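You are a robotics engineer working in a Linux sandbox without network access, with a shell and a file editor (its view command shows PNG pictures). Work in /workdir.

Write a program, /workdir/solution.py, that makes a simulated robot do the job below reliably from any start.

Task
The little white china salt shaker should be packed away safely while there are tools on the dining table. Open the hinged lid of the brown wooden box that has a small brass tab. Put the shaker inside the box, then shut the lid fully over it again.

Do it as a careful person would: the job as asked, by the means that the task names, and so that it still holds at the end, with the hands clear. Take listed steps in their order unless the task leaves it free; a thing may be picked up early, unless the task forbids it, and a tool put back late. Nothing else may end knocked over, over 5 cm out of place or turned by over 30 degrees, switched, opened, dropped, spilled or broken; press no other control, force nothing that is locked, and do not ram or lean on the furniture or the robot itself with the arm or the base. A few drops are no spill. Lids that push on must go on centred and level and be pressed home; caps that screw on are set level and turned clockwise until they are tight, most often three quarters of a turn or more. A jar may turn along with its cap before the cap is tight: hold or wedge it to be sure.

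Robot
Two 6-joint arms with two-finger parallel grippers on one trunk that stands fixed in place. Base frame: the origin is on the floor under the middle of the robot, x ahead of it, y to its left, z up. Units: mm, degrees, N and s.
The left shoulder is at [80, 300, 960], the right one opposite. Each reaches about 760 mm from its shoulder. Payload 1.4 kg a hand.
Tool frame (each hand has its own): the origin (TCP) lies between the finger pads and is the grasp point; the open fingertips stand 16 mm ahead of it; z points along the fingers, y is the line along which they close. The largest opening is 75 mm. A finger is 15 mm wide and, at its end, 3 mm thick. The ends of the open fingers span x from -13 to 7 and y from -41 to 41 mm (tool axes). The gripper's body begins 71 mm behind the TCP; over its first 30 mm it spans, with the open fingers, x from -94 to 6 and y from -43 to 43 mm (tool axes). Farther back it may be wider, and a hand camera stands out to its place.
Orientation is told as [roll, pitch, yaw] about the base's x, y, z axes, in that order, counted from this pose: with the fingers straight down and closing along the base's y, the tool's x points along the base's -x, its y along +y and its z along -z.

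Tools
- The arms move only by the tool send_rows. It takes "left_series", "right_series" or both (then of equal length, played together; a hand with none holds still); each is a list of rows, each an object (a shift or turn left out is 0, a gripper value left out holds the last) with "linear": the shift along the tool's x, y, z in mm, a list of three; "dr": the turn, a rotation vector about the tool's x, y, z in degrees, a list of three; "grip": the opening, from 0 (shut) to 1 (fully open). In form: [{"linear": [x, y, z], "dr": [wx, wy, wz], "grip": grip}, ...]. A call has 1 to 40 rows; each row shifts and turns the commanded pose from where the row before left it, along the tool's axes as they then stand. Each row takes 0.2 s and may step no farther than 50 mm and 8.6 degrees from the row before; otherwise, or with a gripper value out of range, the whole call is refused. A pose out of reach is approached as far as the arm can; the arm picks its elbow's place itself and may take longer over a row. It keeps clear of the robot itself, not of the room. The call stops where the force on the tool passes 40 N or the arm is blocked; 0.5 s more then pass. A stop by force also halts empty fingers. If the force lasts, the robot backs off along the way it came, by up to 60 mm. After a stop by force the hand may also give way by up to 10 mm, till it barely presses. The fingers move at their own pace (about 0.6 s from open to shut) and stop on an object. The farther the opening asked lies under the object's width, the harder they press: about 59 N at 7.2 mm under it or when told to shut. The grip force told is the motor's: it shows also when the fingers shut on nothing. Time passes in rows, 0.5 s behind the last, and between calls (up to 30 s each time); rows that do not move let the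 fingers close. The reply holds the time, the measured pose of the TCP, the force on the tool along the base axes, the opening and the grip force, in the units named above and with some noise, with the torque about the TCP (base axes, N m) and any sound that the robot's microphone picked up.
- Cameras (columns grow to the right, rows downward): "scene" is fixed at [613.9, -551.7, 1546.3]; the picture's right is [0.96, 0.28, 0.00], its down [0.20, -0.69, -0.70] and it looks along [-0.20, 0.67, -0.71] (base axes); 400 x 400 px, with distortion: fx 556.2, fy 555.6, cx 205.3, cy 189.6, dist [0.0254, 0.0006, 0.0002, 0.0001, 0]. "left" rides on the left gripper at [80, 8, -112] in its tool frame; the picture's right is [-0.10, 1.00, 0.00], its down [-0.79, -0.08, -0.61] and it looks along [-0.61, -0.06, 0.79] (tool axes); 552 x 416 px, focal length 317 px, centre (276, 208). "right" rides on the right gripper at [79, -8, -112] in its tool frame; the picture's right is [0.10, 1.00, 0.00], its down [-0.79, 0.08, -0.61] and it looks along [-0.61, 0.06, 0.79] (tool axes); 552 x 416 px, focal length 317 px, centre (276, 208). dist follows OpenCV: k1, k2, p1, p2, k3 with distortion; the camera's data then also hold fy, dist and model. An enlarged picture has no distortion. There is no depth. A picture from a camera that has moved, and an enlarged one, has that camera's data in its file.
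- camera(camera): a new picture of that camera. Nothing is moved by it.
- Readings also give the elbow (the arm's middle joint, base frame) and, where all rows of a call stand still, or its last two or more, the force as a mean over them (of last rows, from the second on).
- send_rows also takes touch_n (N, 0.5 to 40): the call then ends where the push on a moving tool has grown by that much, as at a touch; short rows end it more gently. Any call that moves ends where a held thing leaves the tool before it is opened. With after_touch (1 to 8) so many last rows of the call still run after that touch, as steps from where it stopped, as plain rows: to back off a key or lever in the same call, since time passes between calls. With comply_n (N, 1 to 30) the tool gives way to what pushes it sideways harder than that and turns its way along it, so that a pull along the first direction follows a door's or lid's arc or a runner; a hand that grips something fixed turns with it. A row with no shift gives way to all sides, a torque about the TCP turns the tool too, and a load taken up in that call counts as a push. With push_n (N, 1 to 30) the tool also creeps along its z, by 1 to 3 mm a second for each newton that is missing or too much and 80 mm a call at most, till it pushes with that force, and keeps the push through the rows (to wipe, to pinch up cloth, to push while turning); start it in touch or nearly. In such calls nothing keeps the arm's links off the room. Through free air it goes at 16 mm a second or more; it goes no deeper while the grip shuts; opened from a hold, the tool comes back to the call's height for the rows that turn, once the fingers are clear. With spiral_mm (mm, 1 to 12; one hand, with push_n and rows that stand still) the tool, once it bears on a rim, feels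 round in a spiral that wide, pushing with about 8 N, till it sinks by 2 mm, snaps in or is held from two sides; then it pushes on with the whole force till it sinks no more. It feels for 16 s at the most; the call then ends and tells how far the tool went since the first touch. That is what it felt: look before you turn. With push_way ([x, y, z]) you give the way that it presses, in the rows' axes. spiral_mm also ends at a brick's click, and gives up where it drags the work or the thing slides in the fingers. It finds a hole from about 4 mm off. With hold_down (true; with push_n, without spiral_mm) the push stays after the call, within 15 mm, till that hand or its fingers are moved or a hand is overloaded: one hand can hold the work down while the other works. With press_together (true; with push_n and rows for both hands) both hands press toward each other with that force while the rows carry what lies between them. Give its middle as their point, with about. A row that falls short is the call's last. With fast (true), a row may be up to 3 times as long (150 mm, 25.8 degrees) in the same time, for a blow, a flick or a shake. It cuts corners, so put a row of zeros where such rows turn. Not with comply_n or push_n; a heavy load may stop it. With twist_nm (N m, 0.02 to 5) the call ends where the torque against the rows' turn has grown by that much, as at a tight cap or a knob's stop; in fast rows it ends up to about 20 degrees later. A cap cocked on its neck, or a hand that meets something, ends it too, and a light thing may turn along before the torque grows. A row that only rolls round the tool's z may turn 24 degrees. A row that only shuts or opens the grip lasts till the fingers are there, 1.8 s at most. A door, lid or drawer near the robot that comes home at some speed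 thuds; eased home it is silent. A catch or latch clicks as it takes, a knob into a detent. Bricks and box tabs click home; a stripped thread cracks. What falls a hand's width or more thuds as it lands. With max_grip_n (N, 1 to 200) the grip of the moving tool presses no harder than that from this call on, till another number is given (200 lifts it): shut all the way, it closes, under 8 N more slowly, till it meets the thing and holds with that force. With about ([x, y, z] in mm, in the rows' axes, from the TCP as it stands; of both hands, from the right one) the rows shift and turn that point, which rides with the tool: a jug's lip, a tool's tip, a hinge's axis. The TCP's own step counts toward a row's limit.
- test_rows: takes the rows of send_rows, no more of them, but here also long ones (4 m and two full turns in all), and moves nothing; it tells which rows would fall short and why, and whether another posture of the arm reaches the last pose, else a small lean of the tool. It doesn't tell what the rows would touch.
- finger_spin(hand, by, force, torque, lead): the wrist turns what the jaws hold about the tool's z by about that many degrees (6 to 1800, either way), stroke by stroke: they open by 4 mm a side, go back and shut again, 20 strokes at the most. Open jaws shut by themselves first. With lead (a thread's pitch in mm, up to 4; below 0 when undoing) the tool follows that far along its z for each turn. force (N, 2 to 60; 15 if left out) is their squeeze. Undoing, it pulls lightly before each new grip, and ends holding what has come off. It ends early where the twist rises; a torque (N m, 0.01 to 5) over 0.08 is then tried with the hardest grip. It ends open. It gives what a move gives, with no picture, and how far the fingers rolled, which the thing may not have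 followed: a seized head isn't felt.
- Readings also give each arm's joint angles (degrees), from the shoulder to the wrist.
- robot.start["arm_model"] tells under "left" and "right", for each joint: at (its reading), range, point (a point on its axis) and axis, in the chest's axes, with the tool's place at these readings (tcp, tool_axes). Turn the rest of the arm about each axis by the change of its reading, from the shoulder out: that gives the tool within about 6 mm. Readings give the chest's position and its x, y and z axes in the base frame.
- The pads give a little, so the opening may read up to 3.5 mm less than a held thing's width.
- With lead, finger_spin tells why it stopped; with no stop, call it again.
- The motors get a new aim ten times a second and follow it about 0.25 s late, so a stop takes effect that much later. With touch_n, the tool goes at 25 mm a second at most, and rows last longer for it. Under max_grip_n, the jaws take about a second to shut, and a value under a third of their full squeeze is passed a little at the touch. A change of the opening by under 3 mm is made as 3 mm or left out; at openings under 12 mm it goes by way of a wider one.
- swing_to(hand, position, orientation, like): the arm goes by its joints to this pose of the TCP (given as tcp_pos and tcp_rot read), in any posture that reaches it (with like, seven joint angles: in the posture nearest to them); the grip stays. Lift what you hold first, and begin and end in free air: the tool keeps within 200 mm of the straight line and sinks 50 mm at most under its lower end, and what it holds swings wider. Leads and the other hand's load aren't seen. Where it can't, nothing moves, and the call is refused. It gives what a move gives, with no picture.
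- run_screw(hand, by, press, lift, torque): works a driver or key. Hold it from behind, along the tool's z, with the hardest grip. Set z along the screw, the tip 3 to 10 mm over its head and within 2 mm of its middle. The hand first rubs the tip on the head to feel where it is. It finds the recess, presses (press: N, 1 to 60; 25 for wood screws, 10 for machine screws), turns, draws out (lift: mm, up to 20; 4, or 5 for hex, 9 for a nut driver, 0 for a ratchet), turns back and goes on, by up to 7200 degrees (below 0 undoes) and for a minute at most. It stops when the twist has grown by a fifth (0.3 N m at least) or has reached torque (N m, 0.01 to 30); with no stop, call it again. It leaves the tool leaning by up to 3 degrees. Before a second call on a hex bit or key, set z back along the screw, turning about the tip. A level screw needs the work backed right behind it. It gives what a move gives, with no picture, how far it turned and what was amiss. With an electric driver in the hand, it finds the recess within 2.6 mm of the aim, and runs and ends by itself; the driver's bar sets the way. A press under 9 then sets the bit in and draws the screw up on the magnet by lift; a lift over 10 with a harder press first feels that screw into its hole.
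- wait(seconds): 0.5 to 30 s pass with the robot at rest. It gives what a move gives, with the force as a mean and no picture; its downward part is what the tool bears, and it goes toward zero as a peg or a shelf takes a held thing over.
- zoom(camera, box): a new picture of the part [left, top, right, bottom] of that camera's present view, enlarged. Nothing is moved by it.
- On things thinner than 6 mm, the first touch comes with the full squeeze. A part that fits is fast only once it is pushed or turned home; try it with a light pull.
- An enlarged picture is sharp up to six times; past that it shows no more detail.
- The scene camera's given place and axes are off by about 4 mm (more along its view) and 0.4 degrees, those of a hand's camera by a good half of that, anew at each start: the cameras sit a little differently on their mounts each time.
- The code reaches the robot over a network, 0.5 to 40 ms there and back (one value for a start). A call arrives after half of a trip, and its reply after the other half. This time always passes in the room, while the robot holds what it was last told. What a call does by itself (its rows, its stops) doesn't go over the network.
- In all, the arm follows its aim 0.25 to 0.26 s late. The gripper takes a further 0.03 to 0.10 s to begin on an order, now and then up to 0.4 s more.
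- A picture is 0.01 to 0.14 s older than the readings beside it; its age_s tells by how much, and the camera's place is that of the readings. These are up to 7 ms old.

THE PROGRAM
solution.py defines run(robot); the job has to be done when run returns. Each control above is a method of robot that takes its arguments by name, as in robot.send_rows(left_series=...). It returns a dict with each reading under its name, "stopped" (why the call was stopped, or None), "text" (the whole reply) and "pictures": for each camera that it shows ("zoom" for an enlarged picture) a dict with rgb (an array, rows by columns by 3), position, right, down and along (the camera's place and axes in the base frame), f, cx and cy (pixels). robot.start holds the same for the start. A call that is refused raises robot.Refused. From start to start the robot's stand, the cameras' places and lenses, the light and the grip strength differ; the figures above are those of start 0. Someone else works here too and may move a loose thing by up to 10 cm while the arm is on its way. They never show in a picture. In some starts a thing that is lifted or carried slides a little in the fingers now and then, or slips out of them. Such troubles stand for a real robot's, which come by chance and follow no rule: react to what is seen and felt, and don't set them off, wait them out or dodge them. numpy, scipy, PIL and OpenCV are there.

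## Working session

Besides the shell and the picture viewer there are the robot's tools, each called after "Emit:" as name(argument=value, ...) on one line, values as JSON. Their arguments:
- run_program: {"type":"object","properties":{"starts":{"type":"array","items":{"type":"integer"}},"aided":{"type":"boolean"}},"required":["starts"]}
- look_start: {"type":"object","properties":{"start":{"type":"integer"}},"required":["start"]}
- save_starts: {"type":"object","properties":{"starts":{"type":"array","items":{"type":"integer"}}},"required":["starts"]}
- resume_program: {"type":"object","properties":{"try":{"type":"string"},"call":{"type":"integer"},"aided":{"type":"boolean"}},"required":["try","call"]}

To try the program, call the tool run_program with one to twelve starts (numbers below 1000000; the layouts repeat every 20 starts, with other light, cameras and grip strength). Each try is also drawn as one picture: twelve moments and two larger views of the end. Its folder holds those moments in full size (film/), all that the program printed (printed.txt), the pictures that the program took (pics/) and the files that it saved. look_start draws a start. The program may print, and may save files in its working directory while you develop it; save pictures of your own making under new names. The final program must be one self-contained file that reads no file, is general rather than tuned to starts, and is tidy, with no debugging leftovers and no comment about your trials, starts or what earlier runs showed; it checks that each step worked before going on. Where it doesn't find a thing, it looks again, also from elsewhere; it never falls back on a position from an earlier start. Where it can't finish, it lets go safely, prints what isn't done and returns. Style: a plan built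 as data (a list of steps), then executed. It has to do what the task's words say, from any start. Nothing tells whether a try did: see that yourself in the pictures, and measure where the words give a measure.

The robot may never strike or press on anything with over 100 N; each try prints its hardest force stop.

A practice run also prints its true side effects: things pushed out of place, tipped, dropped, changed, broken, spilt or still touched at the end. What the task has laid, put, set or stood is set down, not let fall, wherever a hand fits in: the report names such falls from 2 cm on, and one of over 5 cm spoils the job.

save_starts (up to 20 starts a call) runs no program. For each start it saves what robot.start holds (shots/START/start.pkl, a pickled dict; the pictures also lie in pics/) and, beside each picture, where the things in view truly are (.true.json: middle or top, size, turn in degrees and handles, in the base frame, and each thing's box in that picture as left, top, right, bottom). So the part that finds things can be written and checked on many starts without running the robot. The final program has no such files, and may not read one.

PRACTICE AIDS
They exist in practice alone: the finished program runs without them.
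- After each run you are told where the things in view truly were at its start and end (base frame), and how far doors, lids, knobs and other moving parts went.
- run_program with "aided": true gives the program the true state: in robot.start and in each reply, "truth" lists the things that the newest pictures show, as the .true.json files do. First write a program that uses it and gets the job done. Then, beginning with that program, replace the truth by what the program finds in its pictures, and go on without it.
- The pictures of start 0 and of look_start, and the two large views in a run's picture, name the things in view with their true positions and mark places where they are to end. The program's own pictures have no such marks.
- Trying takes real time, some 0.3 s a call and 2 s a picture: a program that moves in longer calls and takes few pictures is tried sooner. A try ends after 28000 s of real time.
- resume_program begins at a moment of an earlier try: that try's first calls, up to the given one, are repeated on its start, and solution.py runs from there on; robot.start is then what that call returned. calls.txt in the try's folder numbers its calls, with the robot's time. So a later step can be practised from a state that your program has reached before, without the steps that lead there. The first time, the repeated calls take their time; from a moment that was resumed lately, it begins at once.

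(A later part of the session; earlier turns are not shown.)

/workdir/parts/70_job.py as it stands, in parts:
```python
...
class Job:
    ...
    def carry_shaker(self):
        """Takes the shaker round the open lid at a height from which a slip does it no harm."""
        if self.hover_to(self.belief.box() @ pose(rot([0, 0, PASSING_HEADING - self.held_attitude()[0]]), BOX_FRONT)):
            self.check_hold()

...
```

```bash
cd /workdir && sed -i 's/"""Takes the shaker round the open lid at a height from which a slip does it no harm."""/"""Takes the shaker round the open lid, low over the table, so that a slip is only a short drop."""/' parts/70_job.py && dev/build.sh && wc -l solution.py && sed -n 1,560p solution.py
```

```text
1670 solution.py
"""Packs the salt shaker into the hinged wooden box.

Outlines of the box and the shaker are fitted to the pictures; one Gaussian belief holds their places together with
the errors of the arms and cameras. The steps of the job are listed in PLAN, at the end. Units: mm, degrees, N.
"""

import collections
import contextlib
import heapq
import itertools

import cv2
import numpy as np
from scipy.spatial.transform import Rotation

# ---------------------------------------------------------------- geometry

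FINGERS_DOWN = np.diag([-1.0, 1.0, -1.0])
UP = np.array([0.0, 0.0, 1.0])


def rot(vector):
    """Rotation matrix of a rotation vector in degrees."""
    return cv2.Rodrigues(np.radians(np.asarray(vector, float)))[0]


def rotvec(matrix):
    return Rotation.from_matrix(matrix).as_rotvec(degrees=True)


def pose(matrix=np.eye(3), place=(0, 0, 0)):
    out = np.eye(4)
    out[:3, :3], out[:3, 3] = matrix, place
    return out


def nudge(values):
    """A frame from a shift and a rotation vector."""
    return pose(rot(values[3:6]), values[:3])


def inv(frame):
    return pose(frame[:3, :3].T, -frame[:3, :3].T @ frame[:3, 3])


def apply(frame, points):
    return np.asarray(points, float) @ frame[:3, :3].T + frame[:3, 3]


def shifted(frame, by):
    """The same frame moved along the base axes."""
    return pose(frame[:3, :3], frame[:3, 3] + by)


def unit(vectors):
    return vectors / (np.linalg.norm(vectors, axis=-1, keepdims=True) + 1e-12)


def difference(a, b):
    """Shift (mm) and turn (degrees), in base axes, that lead from frame a to frame b."""
    return np.r_[b[:3, 3] - a[:3, 3], rotvec(b[:3, :3] @ a[:3, :3].T)]


def between(a, b, share):
    step = difference(a, b) * share
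    return pose(rot(step[3:]) @ a[:3, :3], a[:3, 3] + step[:3])


def steps_between(a, b, pace):
    """How many steps lead from frame a to frame b, each of at most pace mm and a sixth as many degrees."""
    step = difference(a, b)
    return max(1, int(np.ceil(max(np.linalg.norm(step[:3]), 6 * np.linalg.norm(step[3:])) / pace)))


def stops_along(frames, pace):
    """Frames at this pace on straight lines from the first of these frames through the others."""
    return [between(a, b, share) for a, b in itertools.pairwise(frames)
            for share in np.linspace(0, 1, steps_between(a, b, pace) + 1)[1:]]


def aimed(heading, tilt, roll=0.0):
    """Tool axes with the fingers tilted up from straight down toward a heading."""
    return rot([0, 0, heading]) @ rot([0, -tilt, 0]) @ FINGERS_DOWN @ rot([0, 0, roll])


def grid(*axes):
    return np.stack(np.meshgrid(*axes, indexing="ij"), -1).reshape(-1, len(axes)).astype(float)


class Chain:
    """Kinematics of one arm."""

    JOINTS = [0, 1, 3, 4, 5, 6]
    STRETCHED_ELBOW = 22.0

    def __init__(self, start, side):
        model = start["arm_model"][side]
        chest = pose(np.array(start["chest axes"]).T, start["chest position"])
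        self.home = np.array(model["at"])[self.JOINTS]
        self.limits = np.array(model["range"])[self.JOINTS] + [1.0, -1.0]
        self.limits[2, 0] = self.STRETCHED_ELBOW
        self.points = apply(chest, np.array(model["point"])[self.JOINTS])
        self.axes = unit(np.array(model["axis"])[self.JOINTS] @ chest[:3, :3].T)
        axes = Rotation.from_matrix(np.array(model["tool_axes"]).T).as_matrix()
        self.tool = chest @ pose(axes, model["tcp"])

    def links(self, angles):
        frames = [np.eye(4)]
        for point, axis, turn in zip(self.points, self.axes, angles - self.home):
            matrix = rot(axis * turn)
            frames.append(frames[-1] @ pose(matrix, point - matrix @ point))
        return np.array(frames[1:])

    def forward(self, angles):
        return self.links(angles)[-1] @ self.tool

    def motion(self, angles):
        """The tool's pose, and its shift and turn for a degree of each joint."""
        links = self.links(angles)
        tool = links[-1] @ self.tool
        axes = np.einsum("nij,nj->ni", links[:, :3, :3], self.axes)
        points = np.einsum("nij,nj->ni", links[:, :3, :3], self.points) + links[:, :3, 3]
        return tool, np.c_[np.radians(np.cross(axes, tool[:3, 3] - points)), axes].T

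    def solve(self, goal, angles, errors=0.0, free=False):
        """Joint readings for a tool pose, given their errors, and by how much (mm) they miss it."""
        weight = np.array([1, 1, 1, 4, 4, 4])
        low, high = (angles - 1, angles + 1) if free else self.limits.T
        for _ in range(25):
            tool, jacobian = self.motion(angles + errors)
            miss, jacobian = difference(tool, goal) * weight, jacobian * weight[:, None]
            if np.linalg.norm(miss) < 0.02:
                break
            for _ in range(2):  # the second time without the joints that are at their limits
                step = np.linalg.solve(jacobian.T @ jacobian + 0.02 * np.eye(6), jacobian.T @ miss)
                jacobian = jacobian * (np.where(step > 0, high - angles, angles - low) > 0)
            angles = np.clip(angles + step * min(1, 25 / np.abs(step).max()), low, high)
        return angles, np.linalg.norm(miss)


# ---------------------------------------------------------------- shapes

TABLE_HEIGHT = 750.0

# The box's frame: origin under its middle, x along the hinge, the tab toward -y.
BODY = np.array([[-75, -50, 0], [75, 50, 90.0]])
HOLLOW = np.array([[-71, -46, 5.5], [71, 46, 90.0]])
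LID = np.array([[-75, -50, 91], [75, 50, 99.2]])
TAB = np.array([[-16, -66.3, 92.5], [16, -50, 98]])
LABEL = np.array([[-42, -50.3, 24], [42, -50.3, 49.5]])
HINGE = np.array([0, 50, 99.0])
LID_OPEN = 100.0
ROUNDING = 1.5
EDGE_NOISE = 2.5


def lid_frame(angle):
    """Carries the shut lid to this opening angle, in the box's frame."""
    matrix = rot([-angle, 0, 0])
    return pose(matrix, HINGE - matrix @ HINGE)


def walls():
    blocks = []
    for axis, end in ((0, 0), (0, 1), (1, 0), (1, 1), (2, 0)):
        block = BODY.copy()
        block[1 - end, axis] = HOLLOW[end, axis]
        blocks.append(block)
    return blocks


def block_edges(block, rounding, step=4.0):
    """Rows of (point on the rounding's axis, one face normal, the other, piece of edge) along a block's edges."""
    inner, axes, rows = block + [[rounding], [-rounding]], np.eye(3), []
    for k in range(3):
        i, j, length = (k + 1) % 3, (k + 2) % 3, np.ptp(inner[:, k])
        count = int(np.ceil(length / step))
        for a, b, share in grid([0, 1], [0, 1], (np.arange(count) + 0.5) / max(count, 1)):
            point = np.zeros(3)
            point[[i, j, k]] = inner[int(a), i], inner[int(b), j], inner[0, k] + share * length
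            rows.append([point, axes[i] * (2 * a - 1), axes[j] * (2 * b - 1), axes[k] * length / count])
    return np.array(rows)


def blocked(eye, points, blocks):
    """Which points are hidden from the eye by any of these blocks."""
    blocks = np.array(blocks) + [[0.9], [-0.9]]
    crossing = (blocks[:, :, None] - eye) / (points - eye + 1e-9)
    enter, leave = crossing.min(1).max(2), crossing.max(1).min(2)
    return ((enter < leave) & (enter < 1) & (leave > 0)).any(0)


def edge_contour(edges, eye, rounding):
    """Where rounded edges show from the eye: points, directions, outward normals and weights."""
    centre, first, second, along = edges.transpose(1, 0, 2)
    sight, corner = eye - centre, (first + second) / 2 ** 0.5
    facing = 1 * ((sight * first).sum(1) > rounding) + ((sight * second).sum(1) > rounding)
    rim = unit(np.cross(along, sight))
    rim *= np.sign((rim * corner).sum(1))[:, None]
    outward = np.where(facing[:, None] == 1, rim, corner)
    return centre + rounding * outward, along, outward, np.array([0, 1, 0.15])[facing]


WALLS = walls()
BODY_EDGES = block_edges(BODY, ROUNDING)
LID_EDGES = np.vstack([block_edges(LID, ROUNDING, 2.5), block_edges(TAB, ROUNDING, 2)])
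LABEL_EDGES = block_edges(LABEL, 0)
LABEL_EDGES = LABEL_EDGES[LABEL_EDGES[:, 1:3, 1].sum(1) < 0]
MOUTH_EDGES = block_edges(HOLLOW, 0)
MOUTH_EDGES = MOUTH_EDGES[MOUTH_EDGES[:, 1:3, 2].sum(1) > 0] * [[1, 1, 1], [-1, -1, 1], [-1, -1, 1], [1, 1, 1]]


def behind_box(eye, points, angle):
    """Which points (box frame) the box or its lid hides from the eye."""
    to_lid = inv(lid_frame(angle))
    return blocked(eye, points, WALLS) | blocked(apply(to_lid, eye), apply(to_lid, points), [LID, TAB])


def box_outline(box, angle):
    """Outline of the box, given its frame in the camera's frame and its lid's angle."""
    eye, lid = inv(box)[:3, 3], lid_frame(angle)
    points, along, outward, weight = edge_contour(LID_EDGES, apply(inv(lid), eye), ROUNDING)
    underside = (LID_EDGES[:, 0, 2] < LID[:, 2].mean()) & (LID_EDGES[:, 1:3, 2].sum(1) < 0)
    seam = underside & (LID_EDGES[:, 0, 1] > LID[0, 1])
    parts = [(apply(lid, points), along @ lid[:3, :3].T, outward @ lid[:3, :3].T, weight * ~(seam & (angle < 8)))]
    points, along, outward, weight = edge_contour(BODY_EDGES, eye, ROUNDING)
    top = BODY_EDGES[:, 1:3, 2].sum(1) > 0
    # Seen at a slant, the varnish mirrors the tablecloth and the edges near the foot fade.
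    squareness = (BODY_EDGES[:, 1:3] * unit(eye - points)[:, None]).sum(2).max(1)
    weight *= np.where(points[:, 2] < 5, 0.1 + 0.9 * ramp(squareness, 0.15, 0.45), 1)
    parts.append((points, along, outward, np.where(top, (weight > 0) * 0.5 * (angle > 8), weight)))
    points, along, outward, weight = edge_contour(MOUTH_EDGES, eye, 0)
    parts.append((points, along, outward, (weight > 0) * 0.5 * (angle > 8)))
    points, first, second, along = LABEL_EDGES.transpose(1, 0, 2)
    facing = unit(eye - LABEL.mean(0))[1] < -0.08
    parts.append((points, along, (first + second) * [1, 0, 1], np.full(len(points), 1.0 * facing)))
    points, along, outward, weight = map(np.concatenate, zip(*parts))
    weight *= ~behind_box(eye, points, angle)
    pale = np.arange(len(points)) >= len(points) - len(LABEL_EDGES)
    return Outline(apply(box, points), along @ box[:3, :3].T, outward @ box[:3, :3].T, weight, pale)


# The shaker's frame: origin under its foot, z up its axis. Its profile is a list of (radius, height).
SHAKER = np.array([[0, 0], [18, 0], [18.9, 2], [20, 51.3], [14, 61.7], [14.7, 62.2], [14.7, 72], [13.3, 74.6], [11, 75],
                   [0, 75]])
SHAKER_RADIUS = 19.3
SHAKER_MIDDLE = 27.0
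SHAKER_HULL = np.array([[r * np.cos(a), r * np.sin(a), z] for a in np.arange(12) * np.pi / 6
                        for r, z in ((19, 0), (19.3, 17), (19.7, 34), (20, 51), (15, 63), (15, 75))])


def shaker_outline(shaker, box, angle):
    """Outline of the shaker where the box doesn't hide it, given both frames in the camera's frame."""
    eye = inv(shaker)[:3, 3]
    distance, bearing = np.hypot(*eye[:2]), np.arctan2(eye[1], eye[0])
    normals = unit(np.diff(SHAKER, axis=0))[:, ::-1] * [1, -1]
    limits = (SHAKER[:-1, 0] - normals[:, 1] * (eye[2] - SHAKER[:-1, 1]) / (normals[:, 0] + 1e-9)) / distance
    rows = []
    for k, (a, b) in enumerate(zip(SHAKER, SHAKER[1:])):
        count = int((b[1] - a[1]) / 2.2)
        for side, share in grid([-1, 1], (np.arange(count) + 0.5) / max(count, 1)):
            turn = side * np.arccos(np.clip(limits[k], -1, 1))
            rows.append([*(a + share * (b - a)), turn, 0, *(b - a) / count, *normals[k], abs(limits[k]) < 1])
        for turn in np.radians(np.arange(5, 360, 10)) if k else ():
            rim = (np.cos(turn) > limits[k - 1]) != (np.cos(turn) > limits[k])
            rows.append([*a, turn, np.radians(10) * a[0], 0, 0, *unit(normals[k - 1] + normals[k]), 0.7 * rim])
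    radius, height, turn, around, *slope, out, up, weight = np.array(rows).T
    radial = np.c_[np.cos(bearing + turn), np.sin(bearing + turn), 0 * turn]
    points = radius[:, None] * radial + height[:, None] * UP
    along = around[:, None] * np.cross(UP, radial) + slope[0][:, None] * radial + slope[1][:, None] * UP
    probes = points + np.arange(2, 50, 4)[:, None, None] * unit(eye - points)
    inside = np.hypot(probes[..., 0], probes[..., 1]) < np.interp(probes[..., 2], *SHAKER.T[::-1]) - 1.2
    outward = out[:, None] * radial + up[:, None] * UP
    hidden = inside.any(0) | behind_box(inv(box)[:3, 3], apply(inv(box) @ shaker, points), angle)
    turned = shaker[:3, :3].T
    return Outline(apply(shaker, points), along @ turned, outward @ turned, weight * ~hidden, height < 56)


def hand_parts(opening):
    """Convex pieces of the hand that its camera sees, in the tool's frame."""
    parts = [grid([7, -94], [-55, 55], [-57, -100])]
    for side in (-1, 1):
        inner = opening / 2
        tip = grid([7, -13], [inner, inner + 4], [17])
        base = grid([7, -90], [inner, inner + 33], [-62])
        parts.append(np.vstack([tip, base]) * [1, side, 1])
    return parts


def hand_cloud(opening):
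    """Points on the fingers, the gripper's body and its camera, in the tool's frame."""
    depth = np.arange(-16, 70, 4.0)
    thick = np.interp(depth, [-16, 8, 27, 48, 62], [3, 6.5, 13, 21, 28])
    back = np.interp(depth, [-16, -9, 8, 36, 52], [-6, -12, -25, -55, -94])
    parts = [np.c_[7 + share * (back - 7), side * (opening / 2 + outer * thick), -depth]
             for share, side, outer in grid([0, 0.3, 1], [-1, 1], [0, 1])]
    parts.append(grid([6, -94], np.linspace(-43, 43, 9), [-72, -82, -92]))
    parts.append(grid([-14, -74], [-25, 0, 25], np.arange(-105, -280, -15)))
    parts.append(grid(np.arange(-10, 80, 5), [-12, 12], [-117, -129]))
    parts.append(grid([70, 87, 104], [-20, 0, 20], [-105, -122, -139]))
    return np.vstack(parts)


FINGER_PROFILE = np.array([[-23.5, 0, -8], [-11, 0, 8.9], [-5, 0, 14.9], [6, 0, 14.8], [6, 2.9, 13.3], [6, 6.4, -8],
                           [6, 13.1, -27]])


def finger_outline(tool, opening):
    """Outline of the two fingertips, given the tool's frame in the camera's frame."""
    points, along, outward = [], [], []
    for side in (-1, 1):
        corners = (FINGER_PROFILE + [0, opening / 2, 0]) * [1, side, 1]
        middle = np.array([-5, side * (opening / 2 + 3), -15])
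        for a, b, count in zip(corners, corners[1:], (8, 4, 4, 2, 8, 6)):
            line = a + (b - a) * ((np.arange(count) + 0.5) / count)[:, None]
            points.append(line)
            along.append(np.tile((b - a) / count, (count, 1)))
            outward.append(unit(line - middle))
    points, along, outward = map(np.concatenate, (points, along, outward))
    return Outline(apply(tool, points), along @ tool[:3, :3].T, outward @ tool[:3, :3].T, 1.5)


# ---------------------------------------------------------------- pictures

def sample(image, pixels):
    """Bilinear look-up at an array of (column, row) places."""
    flat = np.float32(pixels).reshape(-1, 2)
    padded = np.vstack([flat, np.zeros((1024 - len(flat) % 1024, 2), np.float32)]).reshape(-1, 1024, 2)
    values = cv2.remap(image, padded, None, cv2.INTER_LINEAR, borderMode=cv2.BORDER_REPLICATE)
    return values.reshape((-1,) + image.shape[2:])[:len(flat)].reshape(pixels.shape[:-1] + image.shape[2:])


def ramp(values, zero, one):
    return np.clip((values - zero) / (one - zero), 0, 1)


def told_camera(picture):
    axes = np.c_[picture["right"], picture["down"], picture["along"]]
    return pose(Rotation.from_matrix(axes).as_matrix(), picture["position"])


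class View:
    """An undistorted picture and its colour classes; camera gives the camera's true frame for a belief."""

    def __init__(self, picture, camera=None):
        self.f = picture["f"]
        self.centre = np.array([picture["cx"], picture["cy"]]) - 0.5
        self.rgb = picture["rgb"]
        if picture.get("dist") is not None:
            ideal = np.array([[self.f, 0, self.centre[0]], [0, self.f, self.centre[1]], [0, 0, 1]])
            lens = ideal.copy()
            lens[1, 1] = picture.get("fy", self.f)
            self.rgb = cv2.undistort(self.rgb, lens, np.array(picture["dist"], float), None, ideal)
        self.camera = camera or (lambda belief: told_camera(picture) @ nudge(belief["scene"]))
        self.log = cv2.GaussianBlur(np.log(np.float32(self.rgb) + 20), (0, 0), 0.8)
        red, green, blue = cv2.split(self.log)
        self.cloth = ramp(green - red, 0.25, 0.5) * ramp(green, 3.7, 4.0)
        self.wood = ramp(red - green, -0.15, 0.05) * ramp(red - green, 0.75, 0.6) * ramp(green - blue, 0.05, 0.15)
        self.pale = (ramp(np.abs(red - green + 0.03), 0.4, 0.25) * ramp(np.abs(green - blue - 0.05), 0.35, 0.22)
                     * ramp(green, 4.4, 4.7))
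        self.free = np.zeros(red.shape, np.float32)
        self.free[3:-3, 3:-3] = 1
        self.ridges = None

    def pixels(self, points):
        """Where points given in the camera's frame show."""
        return self.centre + self.f * points[..., :2] / np.maximum(points[..., 2:], 1.0)

    def hide(self, points, margin=4):
        """Rules out what the convex hull of these points (camera frame) covers."""
        hull = cv2.convexHull(np.int32(np.round(self.pixels(points))))
        cv2.fillConvexPoly(self.free, hull, 0)
        cv2.polylines(self.free, [hull], True, 0, 2 * margin)

    def edge_near(self, pixels, normals):
        """How much of an edge across these normals lies within a few pixels, from 0 to 1."""
        if self.ridges is None:
            smooth = cv2.GaussianBlur(self.log, (0, 0), 1.0)
            across, down = cv2.Sobel(smooth, -1, 1, 0) / 8, cv2.Sobel(smooth, -1, 0, 1) / 8
            slopes = [np.linalg.norm(across * np.float32(np.cos(a)) + down * np.float32(np.sin(a)), axis=2)
                      for a in np.arange(8) * np.pi / 8]
            sharp = [ramp(slopes[k] - 1.5 * slopes[(k + 4) % 8], 0.01, 0.06) for k in range(8)]
            self.ridges = np.array([cv2.GaussianBlur(cv2.dilate(s, np.ones((3, 3))), (0, 0), 2) for s in sharp])
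        way = np.int32(np.round(np.arctan2(normals[..., 1], normals[..., 0]) * 8 / np.pi)) % 8
        column = np.clip(np.int32(pixels[..., 0] + 0.5), 0, self.free.shape[1] - 1)
        row = np.clip(np.int32(pixels[..., 1] + 0.5), 0, self.free.shape[0] - 1)
        return self.ridges[way, row, column]


class Outline:
    """Points on the edges that a model should show, in the camera's frame.

    along is the piece of edge that each point stands for; pale marks the edges of white parts.
    """

    def __init__(self, points, along, outward, weight, pale=False):
        self.points, self.along, self.outward = points, along, outward
        self.weight = weight * np.ones(len(points))
        self.pale = pale * np.ones(len(points))

    def drawn(self, view):
        """Pixels, outward normals and weights; a point weighs by the length of edge in sight that it stands for."""
        pixels = view.pixels(self.points)
        tangent = view.pixels(self.points + self.along) - pixels
        normals = unit(tangent[:, ::-1] * [1, -1])
        outward = view.pixels(self.points + self.outward) - pixels
        normals *= np.where((normals * outward).sum(1) < 0, -1, 1)[:, None]
        seen = (sample(view.free, pixels) > 0.99) & (self.points[:, 2] > 25)
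        return pixels, normals, self.weight * seen * np.minimum(np.linalg.norm(tangent, axis=1) / 4, 3)

    def grain(self, view):
        """The pixels by which an edge may miss its point though the model fits."""
        return np.clip(0.4 * view.f / np.maximum(self.points[:, 2], 25), 1, 2.5)


def edge_offsets(view, pixels, normals, pale, reach):
    """Distance along each normal to the most likely edge, and how clear that edge is."""
    steps = np.arange(-reach.max() - 1.5, reach.max() + 1.6, 0.5)
    sideways = np.array([-3, -1.5, 0, 1.5, 3])[:, None] * (normals[:, ::-1] * [1, -1])[:, None, None]
    line = pixels[:, None] + steps[:, None] * normals[:, None]
    colours = sample(view.log, line[:, :, None] + sideways).mean(2)
    change = colours[:, :-4] - colours[:, 4:]
    steps, line = steps[2:-2], line[:, 2:-2]
    strength = np.linalg.norm(change, axis=2)
    allowed = (change.sum(2) * pale[:, None] >= 0) * (1 - sample(view.cloth, line - 2.5 * normals[:, None]))
    allowed *= np.abs(steps) <= reach[:, None]
    before, here, after = strength[:, :-2], strength[:, 1:-1], strength[:, 2:]
    clear = (here >= before) * (here > after) * ramp(here, 0.05, 0.3) * allowed[:, 1:-1]
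    best = (clear * np.exp(-(steps[1:-1] / reach[:, None]) ** 2)).argmax(1)
    at = np.arange(len(best)), best
    fine = 0.25 * (before[at] - after[at]) / np.minimum(before[at] - 2 * here[at] + after[at], -1e-6)
    return steps[1:-1][best] + np.clip(fine, -0.5, 0.5), clear[at]


def pixel_slopes(view, outline_at, state):
    """How the outline's pixels move with each number of the state."""
    here = view.pixels(outline_at(state).points)
    nudged = [view.pixels(outline_at(state + step).points) for step in 0.01 * np.eye(len(state))]
    return (np.stack(nudged, -1) - here[..., None]) / 0.01


def rough_fits(view, outline_at, mean, cover, count=3, draws=1000):
    """A few distinct states, drawn from the belief, whose outlines lie near edges of the right colours."""
    outline, spread, random = outline_at(mean), np.linalg.cholesky(cover), np.random.default_rng(0)
    pixels, normals, weight = outline.drawn(view)
    picks = np.searchsorted(np.cumsum(weight), (np.arange(120) + 0.5) / 120 * weight.sum())
    motion, normals = pixel_slopes(view, outline_at, mean)[picks] @ spread, normals[picks]
    wooden, gap = (outline.weight[picks] > 0.5) & (outline.pale[picks] == 0), 4 * normals
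    guesses = random.standard_normal((draws, len(mean))) * np.linspace(0, 2, draws)[:, None] ** 0.5
    for jitter in (0.45, 0.25, 0.12, 0):
        moved = pixels[picks] + np.tensordot(guesses, motion, (1, 2))
        spilt = sample(view.cloth, moved - gap)
        border = sample(view.cloth, moved + gap) + sample(view.wood, moved - gap) - sample(view.wood, moved + gap)
        merit = view.edge_near(moved, normals) * (1 - spilt) - 0.5 * spilt + 0.3 * wooden * border
        score = (merit * sample(view.free, moved)).mean(1) - 0.002 * (guesses ** 2).sum(1)
        if jitter:
            kept = guesses[np.argsort(-score)[:draws // 20]]
            tries = np.repeat(kept, 19, 0)
            guesses = np.vstack([kept, tries + jitter * random.standard_normal(tries.shape)])
    for _ in range(count):
        best = score.argmax()
        score[np.abs(((moved - moved[best]) * normals).sum(2)).mean(1) < 2] = -np.inf
        yield mean + spread @ guesses[best]


def fit_outline(view, outline_at, mean, cover):
    """Updates a Gaussian belief so that the model's outline lies on the picture's edges.

    Returns the new mean and covariance and a score: the share of the outline that was found, less if that is
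    far from where it was expected, NaN if none is in sight.
    """
    expected = outline_at(mean).drawn(view)[2].sum()
    if expected < 12:
        return mean, cover, np.nan
    stiffness, results = np.linalg.inv(cover), [(-1, mean, cover, 0.0)]
    for state in rough_fits(view, outline_at, mean, cover):
        for turn, reach in enumerate((10, 8, 6, 4, 3, 2.5, 2.5)):
            outline = outline_at(state)
            pixels, normals, weight = outline.drawn(view)
            if turn % 3 == 0:
                motion = pixel_slopes(view, outline_at, state)
            use = np.flatnonzero(weight)
            if not len(use):
                break
            weight, grain = weight[use], outline.grain(view)[use]
            reaches = np.maximum(reach, 2.5 * grain)
            offset, clear = edge_offsets(view, pixels[use], normals[use], outline.pale[use], reaches)
            jacobian = np.einsum("ni,nik->nk", normals[use], motion[use])
            step = np.zeros(len(state))
            for _ in range(5):
                left = offset - jacobian @ step
                trust = weight * clear / (1 + (left / np.maximum(1.2 * grain, reach / 3)) ** 2) ** 2
                trust /= (EDGE_NOISE * grain) ** 2
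                information = stiffness + jacobian.T @ (trust[:, None] * jacobian)
                step = np.linalg.solve(information, jacobian.T @ (trust * offset) + stiffness @ (mean - state))
            state = state + step
        else:
            found = weight @ (ramp(clear, 0, 0.4) * ramp(np.abs(left) / grain, 2, 0.7))
            share = found / max(weight.sum(), 0.6 * expected)
            surprise = (state - mean) @ stiffness @ (state - mean)
            score = share - 0.01 * max(surprise - 15, 0)
            results.append((share - 0.002 * surprise, state, np.linalg.inv(information), score))
    return max(results, key=lambda result: result[0])[1:]


# ---------------------------------------------------------------- belief

JOINT_ERROR = np.array([1.2, 2.5, 2.5, 3.0, 2.0, 1.5])
TOOL_ERROR = np.array([2.5, 2.5, 2.5, 0.5, 0.5, 0.5])
SCENE_ERROR = np.array([5, 5, 7, 0.5, 0.5, 0.5])
PICTURE_ERROR = np.array([0.4, 0.4, 0.4, 0.1, 0.1, 0.1, 0.1])
BOX_STRAY = 135.0  # how far someone may have pushed the box,
BOX_SWIVEL = 40.0  # and turned it


class Belief:
    """One Gaussian over the errors of the arms and cameras and the places of the things."""

    SPREADS = {"left joints": JOINT_ERROR, "left tool": TOOL_ERROR, "right joints": JOINT_ERROR,
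               "right tool": TOOL_ERROR, "scene": SCENE_ERROR,
               "table": [30], "box": [1, 1, 1], "lid": [1], "shaker": [1] * 6, "home": [0, 0, 0]}

    def __init__(self):
        ends = np.cumsum([len(spread) for spread in self.SPREADS.values()])
        self.at = {name: np.arange(end - len(self.SPREADS[name]), end) for name, end in zip(self.SPREADS, ends)}
        self.mean = np.zeros(ends[-1])
        self.mean[self.at["table"]] = TABLE_HEIGHT
        self.cover = np.diag(np.concatenate(list(self.SPREADS.values())) ** 2)
        self.posture = np.eye(3)

    def __getitem__(self, name):
        return self.mean[self.at[name]]

    def __setitem__(self, name, values):
        self.mean[self.at[name]] = values

    def copy(self):
        other = Belief()
        other.adopt(self)
        return other

    def adopt(self, other):
        self.mean, self.cover, self.posture = other.mean.copy(), other.cover.copy(), other.posture

    def fade(self, name, kept, spread):
        """Keeps this share of what is known of a part and adds fresh doubt."""
        at = self.at[name]
        self.cover[at] *= kept
        self.cover[:, at] *= kept
        self.cover[at, at] += np.square(spread)

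    def reset(self, name, values, spread):
        self[name] = values
        self.fade(name, 0, spread)

    def loosen(self, name, spread):
        self.fade(name, 1, spread)

    def box_is_off(self, distance, angle):
        """Whether the box stands farther from its home than this, or is turned by more."""
```

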